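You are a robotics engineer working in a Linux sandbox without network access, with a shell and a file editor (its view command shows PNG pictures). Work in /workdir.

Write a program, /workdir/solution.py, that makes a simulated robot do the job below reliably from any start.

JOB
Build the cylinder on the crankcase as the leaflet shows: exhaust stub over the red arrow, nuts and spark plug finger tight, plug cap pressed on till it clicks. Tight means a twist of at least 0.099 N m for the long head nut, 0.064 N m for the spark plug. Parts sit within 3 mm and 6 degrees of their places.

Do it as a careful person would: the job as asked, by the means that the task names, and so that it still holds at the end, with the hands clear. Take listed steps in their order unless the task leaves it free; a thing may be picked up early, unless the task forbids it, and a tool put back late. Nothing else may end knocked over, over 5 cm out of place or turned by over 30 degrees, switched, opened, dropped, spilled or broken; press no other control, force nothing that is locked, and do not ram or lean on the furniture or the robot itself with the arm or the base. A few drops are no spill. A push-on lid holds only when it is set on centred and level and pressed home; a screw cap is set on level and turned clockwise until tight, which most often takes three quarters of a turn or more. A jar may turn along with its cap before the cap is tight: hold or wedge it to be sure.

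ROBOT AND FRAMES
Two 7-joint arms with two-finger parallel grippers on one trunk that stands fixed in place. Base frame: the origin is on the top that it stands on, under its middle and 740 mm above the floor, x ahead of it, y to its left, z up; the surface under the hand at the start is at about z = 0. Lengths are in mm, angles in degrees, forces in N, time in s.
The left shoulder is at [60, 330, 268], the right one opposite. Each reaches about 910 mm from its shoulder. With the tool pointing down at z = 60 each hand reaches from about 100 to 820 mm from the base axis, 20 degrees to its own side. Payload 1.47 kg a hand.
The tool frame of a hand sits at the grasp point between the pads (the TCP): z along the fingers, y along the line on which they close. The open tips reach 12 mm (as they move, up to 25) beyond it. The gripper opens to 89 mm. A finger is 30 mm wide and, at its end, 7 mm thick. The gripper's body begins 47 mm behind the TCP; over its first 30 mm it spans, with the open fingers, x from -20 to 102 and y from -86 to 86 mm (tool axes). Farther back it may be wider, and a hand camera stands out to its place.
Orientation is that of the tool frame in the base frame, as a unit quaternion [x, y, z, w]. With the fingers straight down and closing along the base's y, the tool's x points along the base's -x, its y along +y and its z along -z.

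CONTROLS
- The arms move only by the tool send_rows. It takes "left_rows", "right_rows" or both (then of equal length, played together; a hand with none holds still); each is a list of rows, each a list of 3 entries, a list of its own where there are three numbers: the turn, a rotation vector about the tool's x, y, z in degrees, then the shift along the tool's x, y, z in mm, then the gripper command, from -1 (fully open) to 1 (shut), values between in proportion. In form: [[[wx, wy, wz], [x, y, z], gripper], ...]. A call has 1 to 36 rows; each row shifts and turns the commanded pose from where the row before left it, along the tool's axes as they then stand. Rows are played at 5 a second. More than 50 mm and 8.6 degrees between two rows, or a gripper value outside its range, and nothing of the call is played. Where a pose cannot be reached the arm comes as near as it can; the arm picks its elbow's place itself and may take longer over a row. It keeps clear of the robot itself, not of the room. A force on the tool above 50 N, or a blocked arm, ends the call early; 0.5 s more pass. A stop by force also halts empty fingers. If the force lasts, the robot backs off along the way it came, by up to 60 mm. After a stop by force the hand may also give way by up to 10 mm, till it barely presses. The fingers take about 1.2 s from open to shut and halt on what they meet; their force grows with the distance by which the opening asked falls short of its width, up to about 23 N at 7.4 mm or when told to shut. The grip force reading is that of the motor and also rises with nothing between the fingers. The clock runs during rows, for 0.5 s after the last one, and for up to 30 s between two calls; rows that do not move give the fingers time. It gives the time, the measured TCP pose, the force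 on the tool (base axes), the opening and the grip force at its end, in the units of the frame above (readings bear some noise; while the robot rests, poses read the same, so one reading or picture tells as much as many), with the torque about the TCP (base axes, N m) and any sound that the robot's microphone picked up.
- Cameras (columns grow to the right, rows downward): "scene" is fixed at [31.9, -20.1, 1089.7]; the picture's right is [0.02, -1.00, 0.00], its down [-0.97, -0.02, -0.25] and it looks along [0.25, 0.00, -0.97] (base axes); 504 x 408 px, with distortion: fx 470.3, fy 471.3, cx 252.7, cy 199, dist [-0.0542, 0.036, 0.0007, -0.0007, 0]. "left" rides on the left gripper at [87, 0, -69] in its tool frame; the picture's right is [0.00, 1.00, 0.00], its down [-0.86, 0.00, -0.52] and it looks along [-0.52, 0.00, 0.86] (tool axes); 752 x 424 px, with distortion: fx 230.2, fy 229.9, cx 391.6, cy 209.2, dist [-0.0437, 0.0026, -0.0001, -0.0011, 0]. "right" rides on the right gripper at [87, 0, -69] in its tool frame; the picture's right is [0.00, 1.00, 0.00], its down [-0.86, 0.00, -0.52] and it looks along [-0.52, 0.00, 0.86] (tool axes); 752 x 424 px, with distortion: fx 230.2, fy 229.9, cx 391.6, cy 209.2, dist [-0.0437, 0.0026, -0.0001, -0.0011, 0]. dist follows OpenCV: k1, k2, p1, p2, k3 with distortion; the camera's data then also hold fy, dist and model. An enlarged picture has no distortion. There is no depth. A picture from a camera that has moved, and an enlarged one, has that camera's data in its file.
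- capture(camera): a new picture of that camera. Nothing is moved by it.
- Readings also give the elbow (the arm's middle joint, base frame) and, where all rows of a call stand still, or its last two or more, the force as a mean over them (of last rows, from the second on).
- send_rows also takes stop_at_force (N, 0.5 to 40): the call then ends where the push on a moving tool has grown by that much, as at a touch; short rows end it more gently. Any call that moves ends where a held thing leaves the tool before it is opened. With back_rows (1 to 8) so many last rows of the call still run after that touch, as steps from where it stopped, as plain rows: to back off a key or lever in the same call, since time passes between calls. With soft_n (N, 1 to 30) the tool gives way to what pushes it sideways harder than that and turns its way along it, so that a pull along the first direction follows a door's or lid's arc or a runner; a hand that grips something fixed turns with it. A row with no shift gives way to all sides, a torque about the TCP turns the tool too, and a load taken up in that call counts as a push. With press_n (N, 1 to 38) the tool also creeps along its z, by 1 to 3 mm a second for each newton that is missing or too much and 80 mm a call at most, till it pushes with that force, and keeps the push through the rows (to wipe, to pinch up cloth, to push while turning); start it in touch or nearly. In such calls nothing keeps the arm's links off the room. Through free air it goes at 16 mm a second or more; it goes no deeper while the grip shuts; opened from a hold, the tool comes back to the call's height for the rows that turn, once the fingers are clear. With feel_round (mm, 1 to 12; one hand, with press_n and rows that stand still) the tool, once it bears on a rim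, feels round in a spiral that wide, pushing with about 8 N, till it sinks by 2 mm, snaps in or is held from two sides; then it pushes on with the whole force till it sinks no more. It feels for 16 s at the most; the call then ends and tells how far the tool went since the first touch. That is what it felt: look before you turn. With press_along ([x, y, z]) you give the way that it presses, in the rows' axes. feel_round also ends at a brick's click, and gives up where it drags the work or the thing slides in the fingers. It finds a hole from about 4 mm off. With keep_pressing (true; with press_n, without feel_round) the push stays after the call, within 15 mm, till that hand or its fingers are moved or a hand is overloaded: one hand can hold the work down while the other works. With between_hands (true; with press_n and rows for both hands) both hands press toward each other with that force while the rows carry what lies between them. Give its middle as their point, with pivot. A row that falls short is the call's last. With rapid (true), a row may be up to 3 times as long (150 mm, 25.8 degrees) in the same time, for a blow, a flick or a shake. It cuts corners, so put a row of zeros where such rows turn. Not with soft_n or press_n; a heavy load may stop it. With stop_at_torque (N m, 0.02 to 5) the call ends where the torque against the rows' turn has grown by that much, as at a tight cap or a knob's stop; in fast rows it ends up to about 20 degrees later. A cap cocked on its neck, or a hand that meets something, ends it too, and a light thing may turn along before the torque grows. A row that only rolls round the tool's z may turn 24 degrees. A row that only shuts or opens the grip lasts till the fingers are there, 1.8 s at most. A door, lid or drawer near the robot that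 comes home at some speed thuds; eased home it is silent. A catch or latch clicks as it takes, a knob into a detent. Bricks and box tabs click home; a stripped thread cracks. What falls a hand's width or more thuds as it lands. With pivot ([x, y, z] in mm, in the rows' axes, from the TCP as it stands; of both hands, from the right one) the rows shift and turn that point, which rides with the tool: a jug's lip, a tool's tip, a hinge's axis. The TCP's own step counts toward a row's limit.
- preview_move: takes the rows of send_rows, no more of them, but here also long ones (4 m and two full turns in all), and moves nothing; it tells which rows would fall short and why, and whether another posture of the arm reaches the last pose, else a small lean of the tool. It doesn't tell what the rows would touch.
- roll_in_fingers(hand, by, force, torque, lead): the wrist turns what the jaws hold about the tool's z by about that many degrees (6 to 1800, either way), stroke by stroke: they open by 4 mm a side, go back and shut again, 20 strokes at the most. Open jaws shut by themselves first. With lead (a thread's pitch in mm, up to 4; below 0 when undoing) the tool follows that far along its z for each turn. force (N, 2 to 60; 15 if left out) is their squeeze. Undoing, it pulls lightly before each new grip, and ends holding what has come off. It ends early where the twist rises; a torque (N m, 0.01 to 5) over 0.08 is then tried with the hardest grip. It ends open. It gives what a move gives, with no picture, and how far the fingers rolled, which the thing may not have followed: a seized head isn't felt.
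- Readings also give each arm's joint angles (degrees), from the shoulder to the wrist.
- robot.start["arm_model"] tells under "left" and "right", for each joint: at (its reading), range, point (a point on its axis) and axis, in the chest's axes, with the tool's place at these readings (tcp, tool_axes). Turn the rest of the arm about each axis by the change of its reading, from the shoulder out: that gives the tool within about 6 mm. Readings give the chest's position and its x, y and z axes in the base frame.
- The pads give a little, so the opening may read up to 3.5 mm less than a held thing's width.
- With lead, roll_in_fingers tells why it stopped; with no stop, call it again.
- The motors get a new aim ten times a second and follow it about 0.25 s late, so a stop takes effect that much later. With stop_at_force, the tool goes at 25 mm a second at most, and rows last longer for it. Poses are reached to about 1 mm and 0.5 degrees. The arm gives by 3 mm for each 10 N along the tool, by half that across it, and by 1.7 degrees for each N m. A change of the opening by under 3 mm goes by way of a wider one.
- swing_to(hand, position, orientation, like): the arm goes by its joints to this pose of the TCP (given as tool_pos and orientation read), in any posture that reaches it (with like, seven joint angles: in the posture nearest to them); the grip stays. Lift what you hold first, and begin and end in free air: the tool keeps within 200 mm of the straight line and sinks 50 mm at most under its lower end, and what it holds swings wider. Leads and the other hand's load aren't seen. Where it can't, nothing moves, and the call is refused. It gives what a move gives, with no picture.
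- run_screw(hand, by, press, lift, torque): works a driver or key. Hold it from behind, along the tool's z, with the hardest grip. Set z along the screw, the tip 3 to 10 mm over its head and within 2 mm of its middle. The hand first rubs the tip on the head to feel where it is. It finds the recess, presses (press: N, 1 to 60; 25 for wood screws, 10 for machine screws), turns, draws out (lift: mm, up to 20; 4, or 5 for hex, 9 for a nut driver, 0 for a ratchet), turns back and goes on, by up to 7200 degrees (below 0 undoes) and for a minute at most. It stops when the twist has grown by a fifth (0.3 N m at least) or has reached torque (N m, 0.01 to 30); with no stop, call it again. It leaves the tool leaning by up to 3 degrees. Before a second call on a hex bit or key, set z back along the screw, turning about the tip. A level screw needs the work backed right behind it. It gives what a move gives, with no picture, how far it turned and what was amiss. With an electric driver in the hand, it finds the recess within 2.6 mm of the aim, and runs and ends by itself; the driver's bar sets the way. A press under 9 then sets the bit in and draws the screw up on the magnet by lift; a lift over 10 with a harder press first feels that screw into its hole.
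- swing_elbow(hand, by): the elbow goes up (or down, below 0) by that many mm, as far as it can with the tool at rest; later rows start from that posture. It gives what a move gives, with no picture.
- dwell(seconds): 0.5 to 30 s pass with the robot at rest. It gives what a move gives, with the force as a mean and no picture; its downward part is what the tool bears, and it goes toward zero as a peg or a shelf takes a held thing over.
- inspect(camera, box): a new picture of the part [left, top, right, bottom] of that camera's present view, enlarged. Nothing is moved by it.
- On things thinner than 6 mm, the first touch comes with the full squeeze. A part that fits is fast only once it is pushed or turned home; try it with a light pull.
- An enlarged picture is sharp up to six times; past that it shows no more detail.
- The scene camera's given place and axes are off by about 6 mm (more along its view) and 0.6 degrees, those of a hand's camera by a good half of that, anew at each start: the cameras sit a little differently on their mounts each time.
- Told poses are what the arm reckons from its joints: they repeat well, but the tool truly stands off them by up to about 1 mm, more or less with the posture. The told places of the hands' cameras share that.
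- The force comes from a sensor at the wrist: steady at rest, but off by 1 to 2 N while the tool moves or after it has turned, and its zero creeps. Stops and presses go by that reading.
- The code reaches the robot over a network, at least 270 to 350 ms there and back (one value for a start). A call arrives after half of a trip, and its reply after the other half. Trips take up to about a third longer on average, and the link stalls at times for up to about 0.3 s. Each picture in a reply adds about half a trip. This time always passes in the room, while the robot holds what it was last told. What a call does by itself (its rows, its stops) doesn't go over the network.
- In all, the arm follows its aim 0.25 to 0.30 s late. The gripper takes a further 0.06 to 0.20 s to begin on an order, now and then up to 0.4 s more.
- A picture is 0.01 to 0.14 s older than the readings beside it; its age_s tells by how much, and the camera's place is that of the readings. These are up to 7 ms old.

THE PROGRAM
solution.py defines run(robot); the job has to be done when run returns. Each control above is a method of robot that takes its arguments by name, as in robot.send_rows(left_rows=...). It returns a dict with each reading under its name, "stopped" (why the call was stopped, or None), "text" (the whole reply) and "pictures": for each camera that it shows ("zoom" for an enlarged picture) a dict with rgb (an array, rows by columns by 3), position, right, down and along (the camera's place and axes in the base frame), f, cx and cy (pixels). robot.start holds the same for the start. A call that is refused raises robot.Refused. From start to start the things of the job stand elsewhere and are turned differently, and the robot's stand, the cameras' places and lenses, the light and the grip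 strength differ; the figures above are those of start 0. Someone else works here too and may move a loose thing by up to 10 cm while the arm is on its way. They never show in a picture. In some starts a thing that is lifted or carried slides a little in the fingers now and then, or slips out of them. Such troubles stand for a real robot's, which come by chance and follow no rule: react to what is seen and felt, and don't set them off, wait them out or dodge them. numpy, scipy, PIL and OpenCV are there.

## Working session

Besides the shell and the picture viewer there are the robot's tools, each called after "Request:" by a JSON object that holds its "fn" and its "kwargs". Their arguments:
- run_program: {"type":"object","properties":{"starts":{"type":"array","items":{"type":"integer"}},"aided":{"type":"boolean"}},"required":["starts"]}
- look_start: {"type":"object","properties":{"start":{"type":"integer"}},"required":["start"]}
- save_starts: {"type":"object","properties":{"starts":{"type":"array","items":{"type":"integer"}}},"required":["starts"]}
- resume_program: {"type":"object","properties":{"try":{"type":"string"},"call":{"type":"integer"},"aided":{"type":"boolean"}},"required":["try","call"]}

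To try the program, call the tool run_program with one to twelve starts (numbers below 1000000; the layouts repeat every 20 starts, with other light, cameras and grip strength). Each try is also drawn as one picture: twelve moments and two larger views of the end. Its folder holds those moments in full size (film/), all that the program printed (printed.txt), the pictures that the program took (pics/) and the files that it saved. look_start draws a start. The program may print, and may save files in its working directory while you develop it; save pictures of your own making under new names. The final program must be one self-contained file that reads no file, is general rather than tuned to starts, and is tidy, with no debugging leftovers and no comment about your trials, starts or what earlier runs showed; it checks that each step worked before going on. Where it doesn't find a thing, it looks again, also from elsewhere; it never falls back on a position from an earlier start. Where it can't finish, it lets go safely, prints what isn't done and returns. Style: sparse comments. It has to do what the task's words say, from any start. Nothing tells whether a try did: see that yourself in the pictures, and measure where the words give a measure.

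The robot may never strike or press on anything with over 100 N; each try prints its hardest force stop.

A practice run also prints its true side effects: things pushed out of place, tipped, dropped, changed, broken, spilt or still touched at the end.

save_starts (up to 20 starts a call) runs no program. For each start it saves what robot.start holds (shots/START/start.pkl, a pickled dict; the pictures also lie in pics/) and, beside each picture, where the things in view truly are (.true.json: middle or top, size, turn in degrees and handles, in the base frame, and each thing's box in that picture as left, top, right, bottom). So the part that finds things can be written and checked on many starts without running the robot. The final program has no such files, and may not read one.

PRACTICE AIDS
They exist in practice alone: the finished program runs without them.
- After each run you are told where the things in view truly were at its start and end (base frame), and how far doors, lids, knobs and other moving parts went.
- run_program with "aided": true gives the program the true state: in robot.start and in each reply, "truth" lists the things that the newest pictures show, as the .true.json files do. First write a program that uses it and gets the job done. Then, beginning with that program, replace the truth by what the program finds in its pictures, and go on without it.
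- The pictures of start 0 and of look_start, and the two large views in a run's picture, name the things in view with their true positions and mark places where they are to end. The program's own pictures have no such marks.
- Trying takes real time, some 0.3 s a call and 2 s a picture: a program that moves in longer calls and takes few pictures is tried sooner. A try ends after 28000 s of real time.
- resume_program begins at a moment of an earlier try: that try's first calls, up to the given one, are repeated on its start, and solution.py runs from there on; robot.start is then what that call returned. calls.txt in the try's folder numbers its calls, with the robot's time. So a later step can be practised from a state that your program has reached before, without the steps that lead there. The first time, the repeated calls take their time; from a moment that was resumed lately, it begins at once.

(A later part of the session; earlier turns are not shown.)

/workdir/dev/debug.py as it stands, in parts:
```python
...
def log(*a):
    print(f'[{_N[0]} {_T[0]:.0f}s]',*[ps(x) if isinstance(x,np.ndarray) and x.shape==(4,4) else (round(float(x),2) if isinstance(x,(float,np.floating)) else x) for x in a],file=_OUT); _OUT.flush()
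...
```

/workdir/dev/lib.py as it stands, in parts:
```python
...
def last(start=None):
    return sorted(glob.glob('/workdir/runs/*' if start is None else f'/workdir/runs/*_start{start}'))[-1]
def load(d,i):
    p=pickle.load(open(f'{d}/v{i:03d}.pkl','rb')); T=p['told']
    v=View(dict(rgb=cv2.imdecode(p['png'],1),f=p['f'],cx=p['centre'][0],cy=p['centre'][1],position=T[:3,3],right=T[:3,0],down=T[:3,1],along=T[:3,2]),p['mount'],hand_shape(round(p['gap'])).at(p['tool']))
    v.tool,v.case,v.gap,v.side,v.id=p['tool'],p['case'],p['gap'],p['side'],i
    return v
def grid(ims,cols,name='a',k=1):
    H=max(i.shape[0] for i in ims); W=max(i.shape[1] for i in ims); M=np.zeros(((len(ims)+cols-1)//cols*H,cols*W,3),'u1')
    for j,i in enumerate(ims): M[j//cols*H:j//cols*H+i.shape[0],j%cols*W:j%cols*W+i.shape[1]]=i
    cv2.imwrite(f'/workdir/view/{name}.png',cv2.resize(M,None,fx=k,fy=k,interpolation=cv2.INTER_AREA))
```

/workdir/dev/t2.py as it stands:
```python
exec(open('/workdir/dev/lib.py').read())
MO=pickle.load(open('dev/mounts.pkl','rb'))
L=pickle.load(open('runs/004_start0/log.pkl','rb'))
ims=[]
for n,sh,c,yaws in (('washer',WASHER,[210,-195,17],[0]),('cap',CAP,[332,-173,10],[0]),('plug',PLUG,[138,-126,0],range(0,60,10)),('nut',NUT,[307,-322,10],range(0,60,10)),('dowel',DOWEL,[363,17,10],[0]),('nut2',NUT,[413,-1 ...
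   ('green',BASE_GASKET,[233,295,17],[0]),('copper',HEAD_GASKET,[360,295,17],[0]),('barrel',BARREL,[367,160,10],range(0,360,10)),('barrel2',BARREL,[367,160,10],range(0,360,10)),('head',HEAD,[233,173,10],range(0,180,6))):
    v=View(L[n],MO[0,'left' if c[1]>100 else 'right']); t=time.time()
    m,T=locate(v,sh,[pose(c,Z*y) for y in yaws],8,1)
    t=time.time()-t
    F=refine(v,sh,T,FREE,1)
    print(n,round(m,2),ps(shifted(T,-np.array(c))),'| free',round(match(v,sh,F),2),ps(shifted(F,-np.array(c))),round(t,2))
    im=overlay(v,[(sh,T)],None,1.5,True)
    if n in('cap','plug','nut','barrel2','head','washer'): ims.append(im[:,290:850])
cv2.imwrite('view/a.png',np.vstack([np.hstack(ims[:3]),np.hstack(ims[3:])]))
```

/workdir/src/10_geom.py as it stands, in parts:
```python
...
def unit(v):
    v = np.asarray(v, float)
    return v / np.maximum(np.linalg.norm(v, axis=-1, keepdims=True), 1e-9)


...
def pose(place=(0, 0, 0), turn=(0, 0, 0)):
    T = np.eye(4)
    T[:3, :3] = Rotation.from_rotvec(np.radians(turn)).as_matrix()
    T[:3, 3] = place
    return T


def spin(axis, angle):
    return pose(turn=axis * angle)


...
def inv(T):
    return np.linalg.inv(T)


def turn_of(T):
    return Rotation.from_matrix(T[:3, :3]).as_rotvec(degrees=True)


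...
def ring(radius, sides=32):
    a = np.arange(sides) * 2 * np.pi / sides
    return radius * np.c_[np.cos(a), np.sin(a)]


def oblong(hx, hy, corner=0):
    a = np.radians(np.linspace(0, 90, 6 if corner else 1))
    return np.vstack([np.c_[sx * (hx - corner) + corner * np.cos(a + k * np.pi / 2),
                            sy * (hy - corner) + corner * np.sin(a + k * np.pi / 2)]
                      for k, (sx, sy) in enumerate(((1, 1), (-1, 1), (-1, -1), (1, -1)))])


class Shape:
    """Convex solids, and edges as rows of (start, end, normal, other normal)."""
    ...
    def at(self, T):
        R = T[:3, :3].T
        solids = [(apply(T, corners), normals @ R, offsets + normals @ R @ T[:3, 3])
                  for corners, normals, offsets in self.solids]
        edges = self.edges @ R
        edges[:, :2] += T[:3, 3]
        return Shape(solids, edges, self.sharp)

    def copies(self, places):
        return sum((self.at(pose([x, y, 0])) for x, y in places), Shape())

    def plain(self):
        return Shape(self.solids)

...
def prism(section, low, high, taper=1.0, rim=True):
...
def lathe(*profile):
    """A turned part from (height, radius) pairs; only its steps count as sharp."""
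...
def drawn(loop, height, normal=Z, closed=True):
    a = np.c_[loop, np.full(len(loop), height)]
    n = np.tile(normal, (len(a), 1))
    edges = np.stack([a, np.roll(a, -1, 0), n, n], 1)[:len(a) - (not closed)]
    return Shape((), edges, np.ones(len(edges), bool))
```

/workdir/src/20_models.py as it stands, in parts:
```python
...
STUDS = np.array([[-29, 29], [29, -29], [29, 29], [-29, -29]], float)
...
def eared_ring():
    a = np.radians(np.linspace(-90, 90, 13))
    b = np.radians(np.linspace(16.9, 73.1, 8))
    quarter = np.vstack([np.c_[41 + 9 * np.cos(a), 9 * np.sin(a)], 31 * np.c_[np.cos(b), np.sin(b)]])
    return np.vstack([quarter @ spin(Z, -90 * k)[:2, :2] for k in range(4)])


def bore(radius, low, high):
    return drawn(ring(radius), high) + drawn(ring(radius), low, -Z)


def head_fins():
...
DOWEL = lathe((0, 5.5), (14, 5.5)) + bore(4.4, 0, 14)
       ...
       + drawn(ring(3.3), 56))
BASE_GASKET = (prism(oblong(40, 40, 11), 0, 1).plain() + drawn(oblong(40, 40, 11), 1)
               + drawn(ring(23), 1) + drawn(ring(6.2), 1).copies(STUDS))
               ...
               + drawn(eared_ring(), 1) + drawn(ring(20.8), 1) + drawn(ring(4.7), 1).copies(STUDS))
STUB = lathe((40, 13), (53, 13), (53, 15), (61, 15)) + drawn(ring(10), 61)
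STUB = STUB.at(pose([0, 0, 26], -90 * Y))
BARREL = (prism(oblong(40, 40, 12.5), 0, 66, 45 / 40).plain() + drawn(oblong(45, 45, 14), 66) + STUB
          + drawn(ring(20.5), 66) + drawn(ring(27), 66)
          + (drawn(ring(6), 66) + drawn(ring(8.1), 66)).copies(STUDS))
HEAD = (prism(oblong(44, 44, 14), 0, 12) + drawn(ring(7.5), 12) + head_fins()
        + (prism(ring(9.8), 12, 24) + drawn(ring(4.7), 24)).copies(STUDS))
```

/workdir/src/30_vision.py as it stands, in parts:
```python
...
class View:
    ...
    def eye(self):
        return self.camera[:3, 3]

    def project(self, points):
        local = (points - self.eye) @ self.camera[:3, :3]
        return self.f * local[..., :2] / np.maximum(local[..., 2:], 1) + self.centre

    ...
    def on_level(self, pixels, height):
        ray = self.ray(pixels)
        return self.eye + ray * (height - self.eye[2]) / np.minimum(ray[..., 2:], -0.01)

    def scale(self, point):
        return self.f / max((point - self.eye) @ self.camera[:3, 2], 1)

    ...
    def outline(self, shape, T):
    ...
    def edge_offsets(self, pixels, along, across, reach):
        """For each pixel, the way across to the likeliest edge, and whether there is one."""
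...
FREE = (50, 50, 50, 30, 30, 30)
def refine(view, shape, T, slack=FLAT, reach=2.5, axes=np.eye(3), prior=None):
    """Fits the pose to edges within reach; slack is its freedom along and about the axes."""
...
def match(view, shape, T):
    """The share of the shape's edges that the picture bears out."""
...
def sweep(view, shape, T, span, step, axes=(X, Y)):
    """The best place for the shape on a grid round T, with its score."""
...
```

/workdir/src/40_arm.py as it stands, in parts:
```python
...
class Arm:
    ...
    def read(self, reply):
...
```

View /workdir/view/a.png

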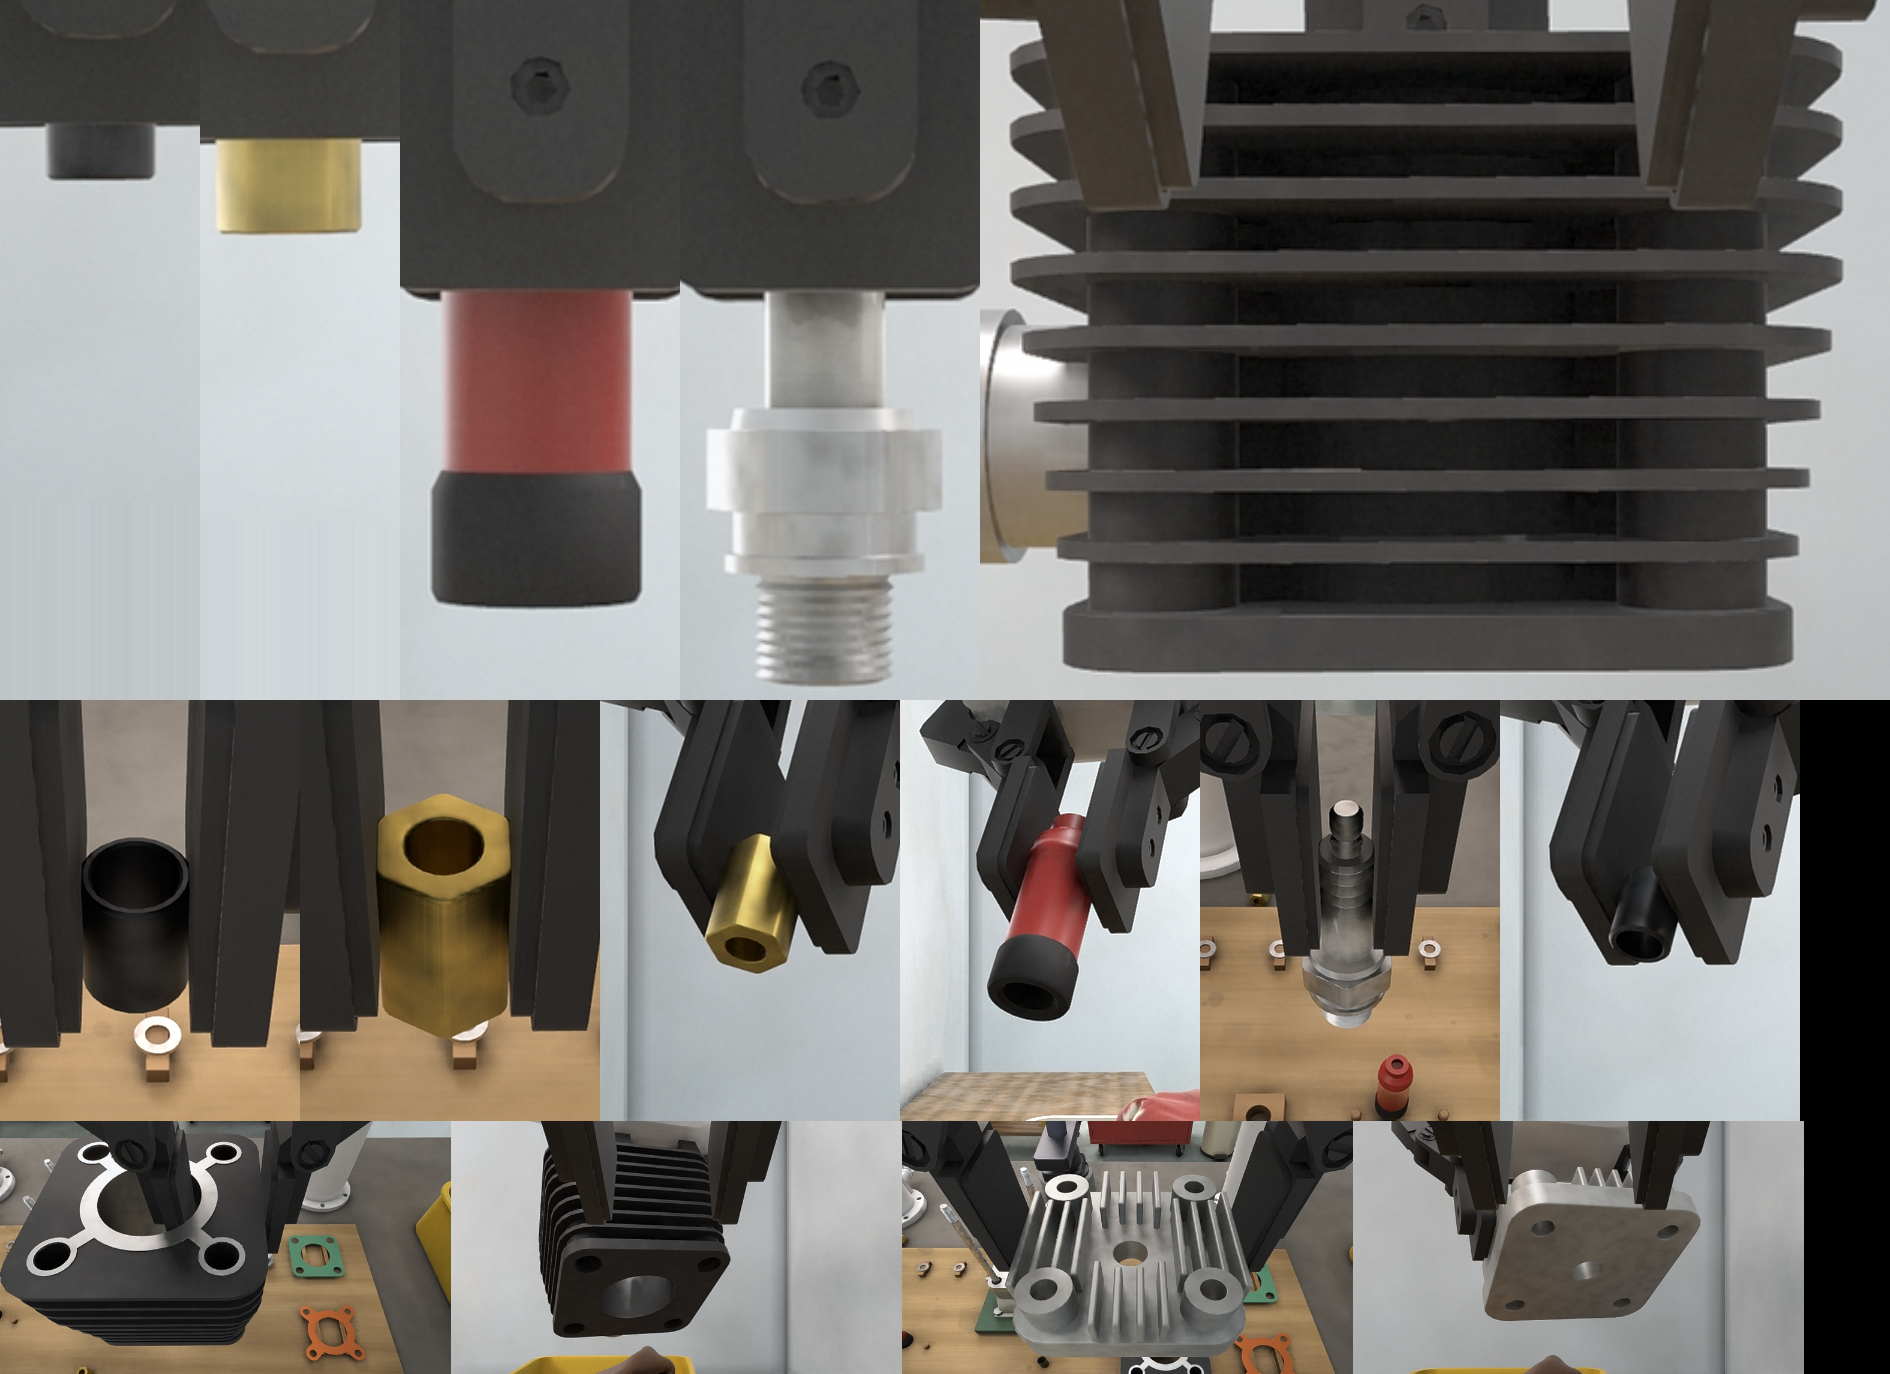

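View /workdir/view/b.png

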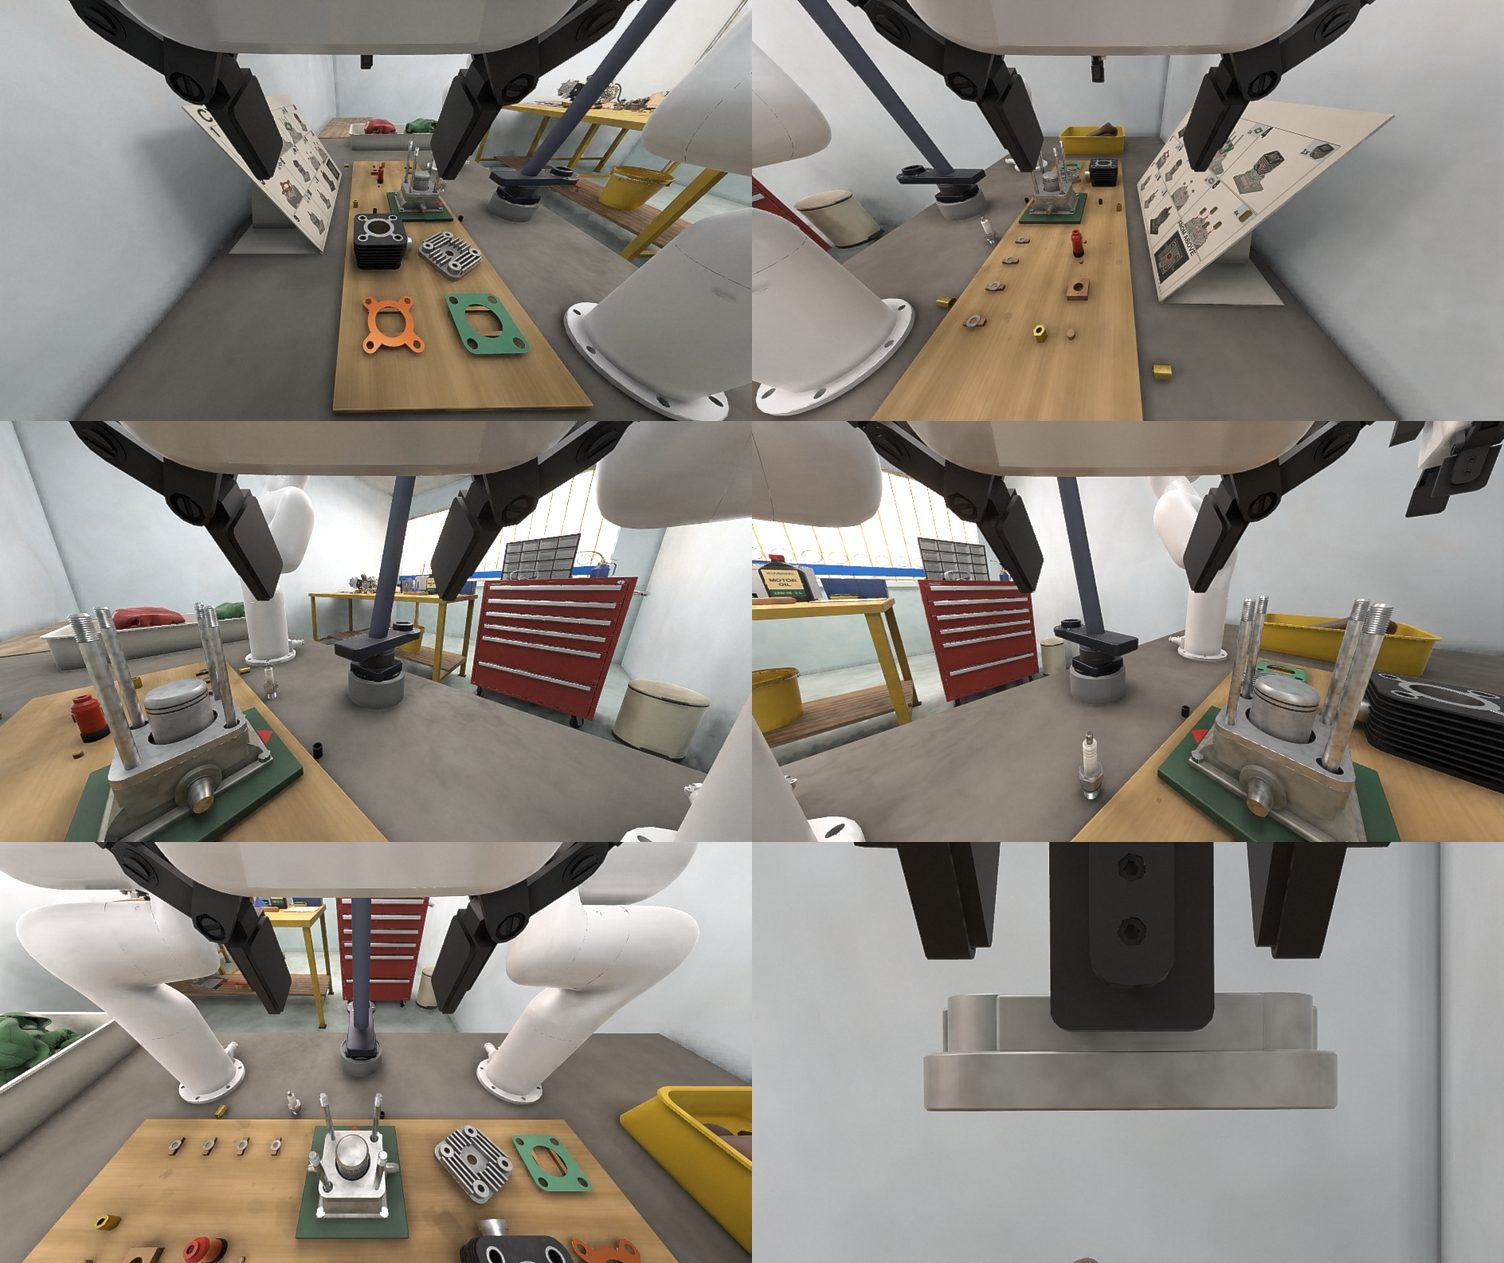

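```bash
cd /workdir
python3 - <<'E'
s=open('src/20_models.py').read()
a=s.index("DOWEL = "); b=s.index("BASE_GASKET")
s=s[:a]+'''DOWEL = lathe((0, 5.4), (14, 5.4)) + bore(4.4, 0, 14)
WASHER = lathe((0, 8), (1.6, 8)).plain() + bore(8, 0, 1.6) + bore(4.3, 0, 1.6)
NUT = prism(ring(7.4, 6), 0.1, 19.9) + bore(3.7, 0, 20)
PLUG = (lathe((0, 6.7), (11, 6.7), (11, 9.9), (13, 9.9), (13.1, 9.2), (17.3, 9.2))
        + prism(ring(11.9, 6), 17.3, 25.6)
        + lathe((25.6, 9.6), (27.8, 9.1), (27.8, 5.9), (55, 5.7), (55, 2.4), (58, 2.4), (60, 3.1), (64, 2.6)))
CAP = (lathe((0, 10.4), (12, 10.4), (13.4, 9.4), (13.4, 9.4), (40, 9.4), (42, 10.2), (46.5, 9.4), (50, 6.3),
             (50, 6.3), (56, 6.3)) + drawn(ring(3.3), 56))
'''+s[b:]
s=s.replace("spin(Z, -90 * k)","spin(Z, -45 - 90 * k)")
s=s.replace("lathe((40, 13), (53, 13), (53, 15), (61, 15)) + drawn(ring(10), 61)","lathe((42, 14), (53, 14), (53, 16), (61, 16)) + drawn(ring(11), 61)").replace("[0, 0, 26]","[0, 0, 25]")
s=s.replace("BARREL = (prism(oblong(40, 40, 12.5), 0, 66, 45 / 40).plain() + drawn(oblong(45, 45, 14), 66) + STUB\n          +","BARREL = ((prism(oblong(40, 40, 12.5), 0, 42, 45 / 40) + prism(oblong(45, 45, 14), 42, 66)).plain()\n          + STUB + drawn(oblong(44.8, 44.8, 14), 66) +")
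open('src/20_models.py','w').write(s)
E
sed -i 's/range(0,360,10)/[0]/g' dev/t2.py; python3 dev/t2.py
cat > dev/t3.py <<'E'
exec(open('/workdir/dev/lib.py').read())
d=last(); V={i:load(d,i) for i in range(1,6)}
O={1:(0,0),3:(752,0),2:(0,421),4:(752,421),5:(0,842)}
def ray(i,p): return V[i].ray([751-(p[0]-O[i][0]),420-(p[1]-O[i][1])])
def tri(n,**o):
    A=0;b=0
    for k,p in o.items():
        i=int(k[1]); r=ray(i,p); M=np.eye(3)-np.outer(r,r); A=A+M; b=b+M@V[i].eye
    print(n,np.linalg.solve(A,b))
def on(n,i,p,ax,val):
    r=ray(i,p); print(n,V[i].eye+r*(val-V[i].eye[ax])/r[ax])
tri('blockL',v2=(356,652),v4=(1139,642),v5=(376,1050)); tri('blockR',v2=(335,647),v4=(1121,647),v5=(348,1050))
on('blockbottom',2,(357,666),1,25); on('pole',1,(533,168),1,0); on('pole',1,(655,0),1,0);on('pole edge',1,(636,0),1,0); on('cyl',2,(376,708),2,0); on('cyl',5,(362,1078),2,0)
tri('yellow near',v3=(1058,132),v4=(1262,622));tri('yellow far',v3=(1125,131),v4=(1441,638)); on('yellow foot',5,(621,1120),2,0); on('white foot',5,(0,1150),2,0);on('white foot',5,(140,1050),2,0)
tri('white far',v1=(348,136),v2=(42,636))
on('leaf',3,(1160,301),1,-271);on('leaf',3,(1395,115),1,-271); on('base',5,(215,1104),2,0); on('col',5,(128,1030),0,60);on('col',5,(190,1010),0,60);on('sh',5,(17,925),0,60);on('sh',5,(222,960),0,60)
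for i,sh,T in ((7,DOWEL,pose([0,0,30.9],X*180)),(10,NUT,pose([0,0,35],X*180)),(13,CAP,pose([0,0,56],X*180)),(16,PLUG,pose([0,0,64],X*180)),(19,BARREL,pose([0,30,70.7],X*180)),(22,HEAD,pose([0,0,28.2],X*180))):
    v=load(d,i); G=v.tool@T
    s,F=sweep(v,sh,G,4,.5); F=refine(v,sh,F,FREE,1); H=inv(v.tool)@F
    print(i,round(match(v,sh,F),2),H[:3,3]-T[:3,3],turn_of(H@inv(T)))
MO=pickle.load(open('dev/mounts.pkl','rb'))
for s,row,pl,pr in ((16,0,(196,372),(1365,418)),(17,421,(146,768),(1370,835)),(7,842,(150,1195),(1368,1255)),(9,1263,(150,1612),(1368,1678))):
    L=pickle.load(open(f'runs/006_start{s}/log.pkl','rb'))
    print(s,View(L['survey_left'],MO[s,'left']).on_level(np.array(pl)-[0,row],0),View(L['survey_right'],MO[s,'right']).on_level(np.array(pr)-[752,row],0))
E
python3 dev/t3.py
```

```text
washer 1.0 [-0.34 -0.23  0.  ] yaw -0.2 tilt 0.0 | free 1.0 [-0.27 -0.23 -0.2 ] yaw -1.1 tilt 0.8 0.1
cap 0.63 [-1.02 -0.29  0.  ] yaw -1.5 tilt 0.0 | free 0.61 [-2.01 -0.45  0.56] yaw -4.0 tilt 0.4 0.1
plug 0.61 [-0.32 -0.57  0.  ] yaw 28.8 tilt 0.0 | free 0.6 [-0.4  -1.08  1.39] yaw 29.8 tilt 0.3 0.21
nut 0.58 [-0.26  0.34 -0.  ] yaw 13.1 tilt 0.0 | free 0.77 [-0.23 -1.84 -4.55] yaw 6.7 tilt 1.6 0.14
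dowel 0.74 [-0.25 -1.36 -0.  ] yaw 11.4 tilt 0.0 | free 0.88 [-0.42  2.2  -2.96] yaw 11.5 tilt 2.5 0.07
nut2 0.68 [-0.54 -0.96 -0.  ] yaw 28.4 tilt 0.0 | free 0.79 [ 0.49  2.23 -3.65] yaw 29.3 tilt 0.2 0.12
green 1.0 [-0.31  0.59  0.  ] yaw 0.1 tilt 0.0 | free 1.0 [-0.32  0.57  0.07] yaw 0.1 tilt 0.0 0.08
copper 0.99 [-0.33  0.4  -0.  ] yaw 0.1 tilt 0.0 | free 0.99 [-0.3   0.44 -0.15] yaw 0.1 tilt 0.1 0.09
barrel 0.71 [-0.05  0.73 -0.  ] yaw 0.2 tilt 0.0 | free 0.73 [ 0.72  0.21 -0.75] yaw 0.3 tilt 0.5 0.06
barrel2 0.53 [-0.59  1.37 -0.  ] yaw 0.1 tilt 0.0 | free 0.66 [ 0.94  0.52 -1.36] yaw 0.1 tilt 0.2 0.06
head 0.81 [-0.21  0.89 -0.  ] yaw 32.2 tilt 0.0 | free 0.89 [ 0.04  0.37 -1.24] yaw 32.2 tilt 0.5 0.59
blockL [ 71.59  26.73 100.61]
blockR [ 73.34 -20.83 101.  ]
blockbottom [69.14 25.   81.06]
pole [ -7.87   0.   121.21]
pole [-67.28  -0.   394.83]
pole edge [-37.2    0.   394.93]
cyl [34.69 31.81  0.  ]
cyl [56.03  2.79 -0.  ]
yellow near [168.82 424.11 101.82]
yellow far [456.36 549.09  85.6 ]
yellow foot [157.04 496.87   0.  ]
white foot [ 213.41 -609.62    0.  ]
white foot [ -35.92 -577.88    0.  ]
white far [ 455.99 -613.12   76.47]
leaf [ 472.03 -271.      7.72]
leaf [ 622.77 -271.    264.04]
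base [ 124.17 -294.93    0.  ]
col [  60.   -411.49  137.19]
col [  60.   -277.12  177.81]
sh [  60.   -413.86  293.7 ]
sh [  60.   -186.96  254.63]
7 0.67 [-3.37  0.13  3.88] [-0.35  2.16  1.79]
10 0.78 [-1.38 -0.13  2.25] [0.06 1.26 0.97]
13 0.56 [ 1.    0.29 -0.94] [-0.09 -0.7  -0.03]
16 0.65 [ 0.23  0.35 -0.34] [-0.55 -1.13  1.75]
19 0.77 [ 0.44 -0.68  1.73] [ 0.22  0.   -0.24]
22 0.73 [-0.47 -0.18  1.28] [0.   0.02 0.01]
16 [161.95 490.2    0.  ] [  71.79 -601.17    0.  ]
17 [205.79 542.31   0.  ] [  85.94 -607.93    0.  ]
7 [204.57 541.9   -0.  ] [  81.62 -603.53    0.  ]
9 [201.55 542.41   0.  ] [  73.84 -613.71    0.  ]
```

```bash
cd /workdir
cat > dev/t4.py <<'E'
exec(open('/workdir/dev/lib.py').read())
MO=pickle.load(open('dev/mounts.pkl','rb')); L=pickle.load(open('runs/004_start0/log.pkl','rb')); d='runs/008_start0'
def held(i,z,yaw=0):
    v=load(d,i); return v,v.tool@pose([0,0,z],X*180)
def lie(n,c,yaw=0): return View(L[n],MO[0,'left' if c[1]>100 else 'right']),pose(c,Z*yaw)
def fitdims(make,p,obs,mode):
    p=np.array(p,float)
    for v,_ in obs: v.soft=cv2.GaussianBlur(np.sqrt(v.rgb+12)*20 if mode=='sqrt' else v.rgb,(0,0),.9)
    Ts=[sweep(v,make(p),T,3,.3)[1] for v,T in obs]
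    for it in range(8):
        Js=[];rs=[]
        for k,(v,_) in enumerate(obs):
            sh=make(p); Ts[k]=T=refine(v,sh,Ts[k],(50,50,.001,.05,.05,30),.6)
            pts,px,al,ac,_=v.outline(sh,T); off,fo=v.edge_offsets(px,al,ac,8 if it<4 else 4); J=[]
            for j in range(len(p)):
                q=p.copy(); q[j]+=.03; px2,al2=v.outline(make(q),T)[1:3]
                D=px2[None]-px[:,None]; nn=(np.abs((D*ac[:,None]).sum(2))*4+np.abs((D*al[:,None]).sum(2))+20*(1-al@al2.T)).argmin(1)
                n2=unit(al+al2[nn])[:,::-1]*[1,-1]; g=((px2[nn]-px)*n2).sum(1)/.03; J.append(g*(abs(g)<2*v.scale(T[:3,3])))
            for kk in range(len(obs)):
                for a in (X,Y): J.append(((v.project(pts+a*.1)-px)*ac).sum(1)/.1*(kk==k))
            w=fo/np.sqrt(1+(off/1.5)**2); Js.append(np.array(J).T*w[:,None]); rs.append(off*w)
        J=np.vstack(Js); s=np.linalg.solve(J.T@J+np.eye(J.shape[1])*20,J.T@np.concatenate(rs)); p+=s[:len(p)]
    print(mode,p,[round(match(v,make(p),T),2) for (v,_),T in zip(obs,Ts)],[round(float(refine(v,make(p),T,FREE,.6)[2,3]-T[2,3]),1) for (v,_),T in zip(obs,Ts)])
for mode in('sqrt','raw'):
    fitdims(lambda p:lathe((0,p[0]),(p[2],p[0]))+bore(p[1],0,p[2]),[5.4,4.4,14],[held(7,30.9),lie('dowel',[363,17,10])],mode)
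    fitdims(lambda p:prism(ring(p[0],6),0,p[2])+bore(p[1],0,p[2]),[7.4,3.7,20],[held(10,35),lie('nut',[307,-322,10],5),lie('nut2',[413,-17,10],32)],mode)
    fitdims(lambda p:lathe((0,p[0]),(p[1],p[0]),(p[2],p[3]),(p[2],p[3]),(p[4],p[3]),(p[5],p[6]),(p[7],p[8]),(p[7],p[8]),(p[9],p[10]),(p[9],p[10]),(p[11],p[10]))+drawn(ring(p[12]),p[11]),[10.4,12,13.4,9.4,40,42,10.2,46.5,9.4,50,6.3,56,3.3],[held(13,56),lie('cap',[332,-173,10]),lie('cap2',[332,-173,10])],mode)
    fitdims(lambda p:lathe((0, 6.7), (11, 6.7), (11, 9.9), (13, 9.9), (13.1, 9.2), (17.3, 9.2))+prism(ring(p[0],6),p[1],p[2])+lathe((p[2],9.6),(p[3],p[4]),(p[3],5.9),(p[5],p[6]),(p[5],2.4),(58,2.4),(60,p[7]),(p[8],p[9])),[11.9,17.3,25.6,27.8,9.1,55,5.7,3.1,64,2.6],[held(16,64),lie('plug',[138,-126,0],30)],mode)
    fitdims(lambda p:BARREL.plain().at(pose([0,0,-1]))+drawn(oblong(p[0],p[0],p[1]),p[6])+drawn(ring(p[2]),66)+drawn(ring(p[3]),66)+(drawn(ring(p[4]),66)+drawn(ring(p[5]),66)).copies(STUDS),[44.8,14,20.5,27,6,8.1,66],[lie('barrel',[367,160,10]),lie('barrel2',[367,160,10])],mode)
    fitdims(lambda p:prism(oblong(p[0],p[0],p[1]),0,p[2])+drawn(ring(p[3]),p[2])+(prism(ring(p[4]),p[2],24)+drawn(ring(p[5]),24)).copies(STUDS)+head_fins().at(pose([0,0,p[6]])),[44,14,12,7.5,9.8,4.7,0],[held(22,28.2),lie('head',[233,173,10],32)],mode)
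fitdims(lambda p:Shape(BARREL.solids[:2])+drawn(ring(20.5),66)+drawn(ring(6),66).copies(STUDS)+(lathe((42,p[0]),(p[1],p[0]),(p[1],p[2]),(p[3],p[2]))+drawn(ring(p[4]),p[3])).at(pose([0,0,p[5]],-90*Y)),[14,53,16,61,11,25],[lie('barrel',[367,160,10]),lie('barrel2',[367,160,10])],mode)
E
python3 dev/t4.py
```

```text
sqrt [ 5.17  4.4  13.81] [0.82, 0.61] [-0.3, 3.5]
sqrt [ 7.19  3.71 19.78] [0.81, 0.78, 0.77] [-0.3, 0.2, 0.2]
sqrt [10.37 11.9  12.32  9.47 39.61 41.49 10.3  47.41  9.53 50.5   6.5  55.5   3.4 ] [0.7, 0.85, 0.89] [-0.2, -0.1, 0.3]
sqrt [11.92 16.74 25.4  27.8   9.4  53.89  6.    3.15 63.88  2.19] [0.65, 0.7] [0.5, -0.1]
sqrt [44.91 14.03 20.32 26.97  5.83  8.13 65.32] [0.94, 0.81] [0.0, -0.3]
sqrt [43.64 13.7  11.45  7.53  9.8   4.52 -1.24] [0.72, 0.91] [-0.3, 0.4]
raw [ 5.17  4.42 13.79] [0.83, 0.62] [-0.3, 3.4]
raw [ 7.19  3.73 19.81] [0.8, 0.73, 0.71] [-0.4, 0.1, 0.2]
raw [10.37 11.88 12.35  9.47 39.62 41.5  10.3  47.43  9.53 50.5   6.51 55.51  3.4 ] [0.67, 0.85, 0.89] [-0.2, -0.0, 0.2]
raw [11.91 16.83 25.37 27.75  9.35 53.9   6.    3.15 63.88  2.18] [0.66, 0.71] [0.4, 0.1]
raw [44.89 14.01 20.33 26.96  5.88  8.11 65.34] [0.94, 0.8] [0.0, -0.4]
raw [43.63 13.79 11.45  7.57  9.82  4.55 -1.24] [0.73, 0.91] [-0.3, 0.3]
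raw [14.01 52.07 16.01 60.11 10.79 25.41] [0.87, 0.85] [-0.5, -0.3]
```

```bash
cd /workdir && ls -la . src dev runs
```

```text
.:
total 72
drwxr-xr-x  9 agent agent  4096 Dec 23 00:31 .
drwxr-xr-x 22 root  root   4096 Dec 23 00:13 ..
drwxr-xr-x  2 agent agent  4096 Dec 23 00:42 dev
drwxr-xr-x  2 agent agent  4096 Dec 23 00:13 pics
drwxr-xr-x 12 agent agent  4096 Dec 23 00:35 runs
drwxr-xr-x 22 agent agent  4096 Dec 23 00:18 shots
-rw-r--r--  1 agent agent 29377 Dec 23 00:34 solution.py
drwxr-xr-x  2 agent agent  4096 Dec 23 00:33 src
drwxr-xr-x  3 agent agent  4096 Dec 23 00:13 start0
drwxr-xr-x  2 agent agent  4096 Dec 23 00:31 view

dev:
total 60
drwxr-xr-x 2 agent agent 4096 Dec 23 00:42 .
drwxr-xr-x 9 agent agent 4096 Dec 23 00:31 ..
-rw-r--r-- 1 agent agent 4865 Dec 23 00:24 base0.py
-rw-r--r-- 1 agent agent 1685 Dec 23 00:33 debug.py
-rw-r--r-- 1 agent agent 1692 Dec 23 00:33 lib.py
-rw-r--r-- 1 agent agent  684 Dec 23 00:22 m.py
-rw-r--r-- 1 agent agent  667 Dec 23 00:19 mont.py
-rw-r--r-- 1 agent agent 1793 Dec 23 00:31 mounts.pkl
-rw-r--r-- 1 agent agent 1969 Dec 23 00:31 t1.py
-rw-r--r-- 1 agent agent 1081 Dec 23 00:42 t2.py
-rw-r--r-- 1 agent agent 1965 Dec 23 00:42 t3.py
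-rw-r--r-- 1 agent agent 3395 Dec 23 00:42 t4.py
-rw-r--r-- 1 agent agent  625 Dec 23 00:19 truth.py
-rw-r--r-- 1 agent agent  419 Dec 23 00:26 v.py

runs:
total 48
drwxr-xr-x 12 agent agent 4096 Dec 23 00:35 .
drwxr-xr-x  9 agent agent 4096 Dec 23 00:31 ..
drwxr-xr-x  3 agent agent 4096 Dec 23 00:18 002_start1
drwxr-xr-x  4 agent agent 4096 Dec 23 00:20 003_start0
drwxr-xr-x  4 agent agent 4096 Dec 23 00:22 004_start0
drwxr-xr-x  4 agent agent 4096 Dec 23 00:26 005_start0
drwxr-xr-x  4 agent agent 4096 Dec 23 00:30 006_start16
drwxr-xr-x  4 agent agent 4096 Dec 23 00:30 006_start17
drwxr-xr-x  4 agent agent 4096 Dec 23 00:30 006_start7
drwxr-xr-x  4 agent agent 4096 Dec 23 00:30 006_start9
drwxr-xr-x  4 agent agent 4096 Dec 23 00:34 007_start0
drwxr-xr-x  4 agent agent 4096 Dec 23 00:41 008_start0

src:
total 36
drwxr-xr-x 2 agent agent 4096 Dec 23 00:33 .
drwxr-xr-x 9 agent agent 4096 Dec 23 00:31 ..
-rw-r--r-- 1 agent agent 6418 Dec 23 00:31 10_geom.py
-rw-r--r-- 1 agent agent 3191 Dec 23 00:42 20_models.py
-rw-r--r-- 1 agent agent 7993 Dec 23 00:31 30_vision.py
-rw-r--r-- 1 agent agent 8002 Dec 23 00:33 40_arm.py
```

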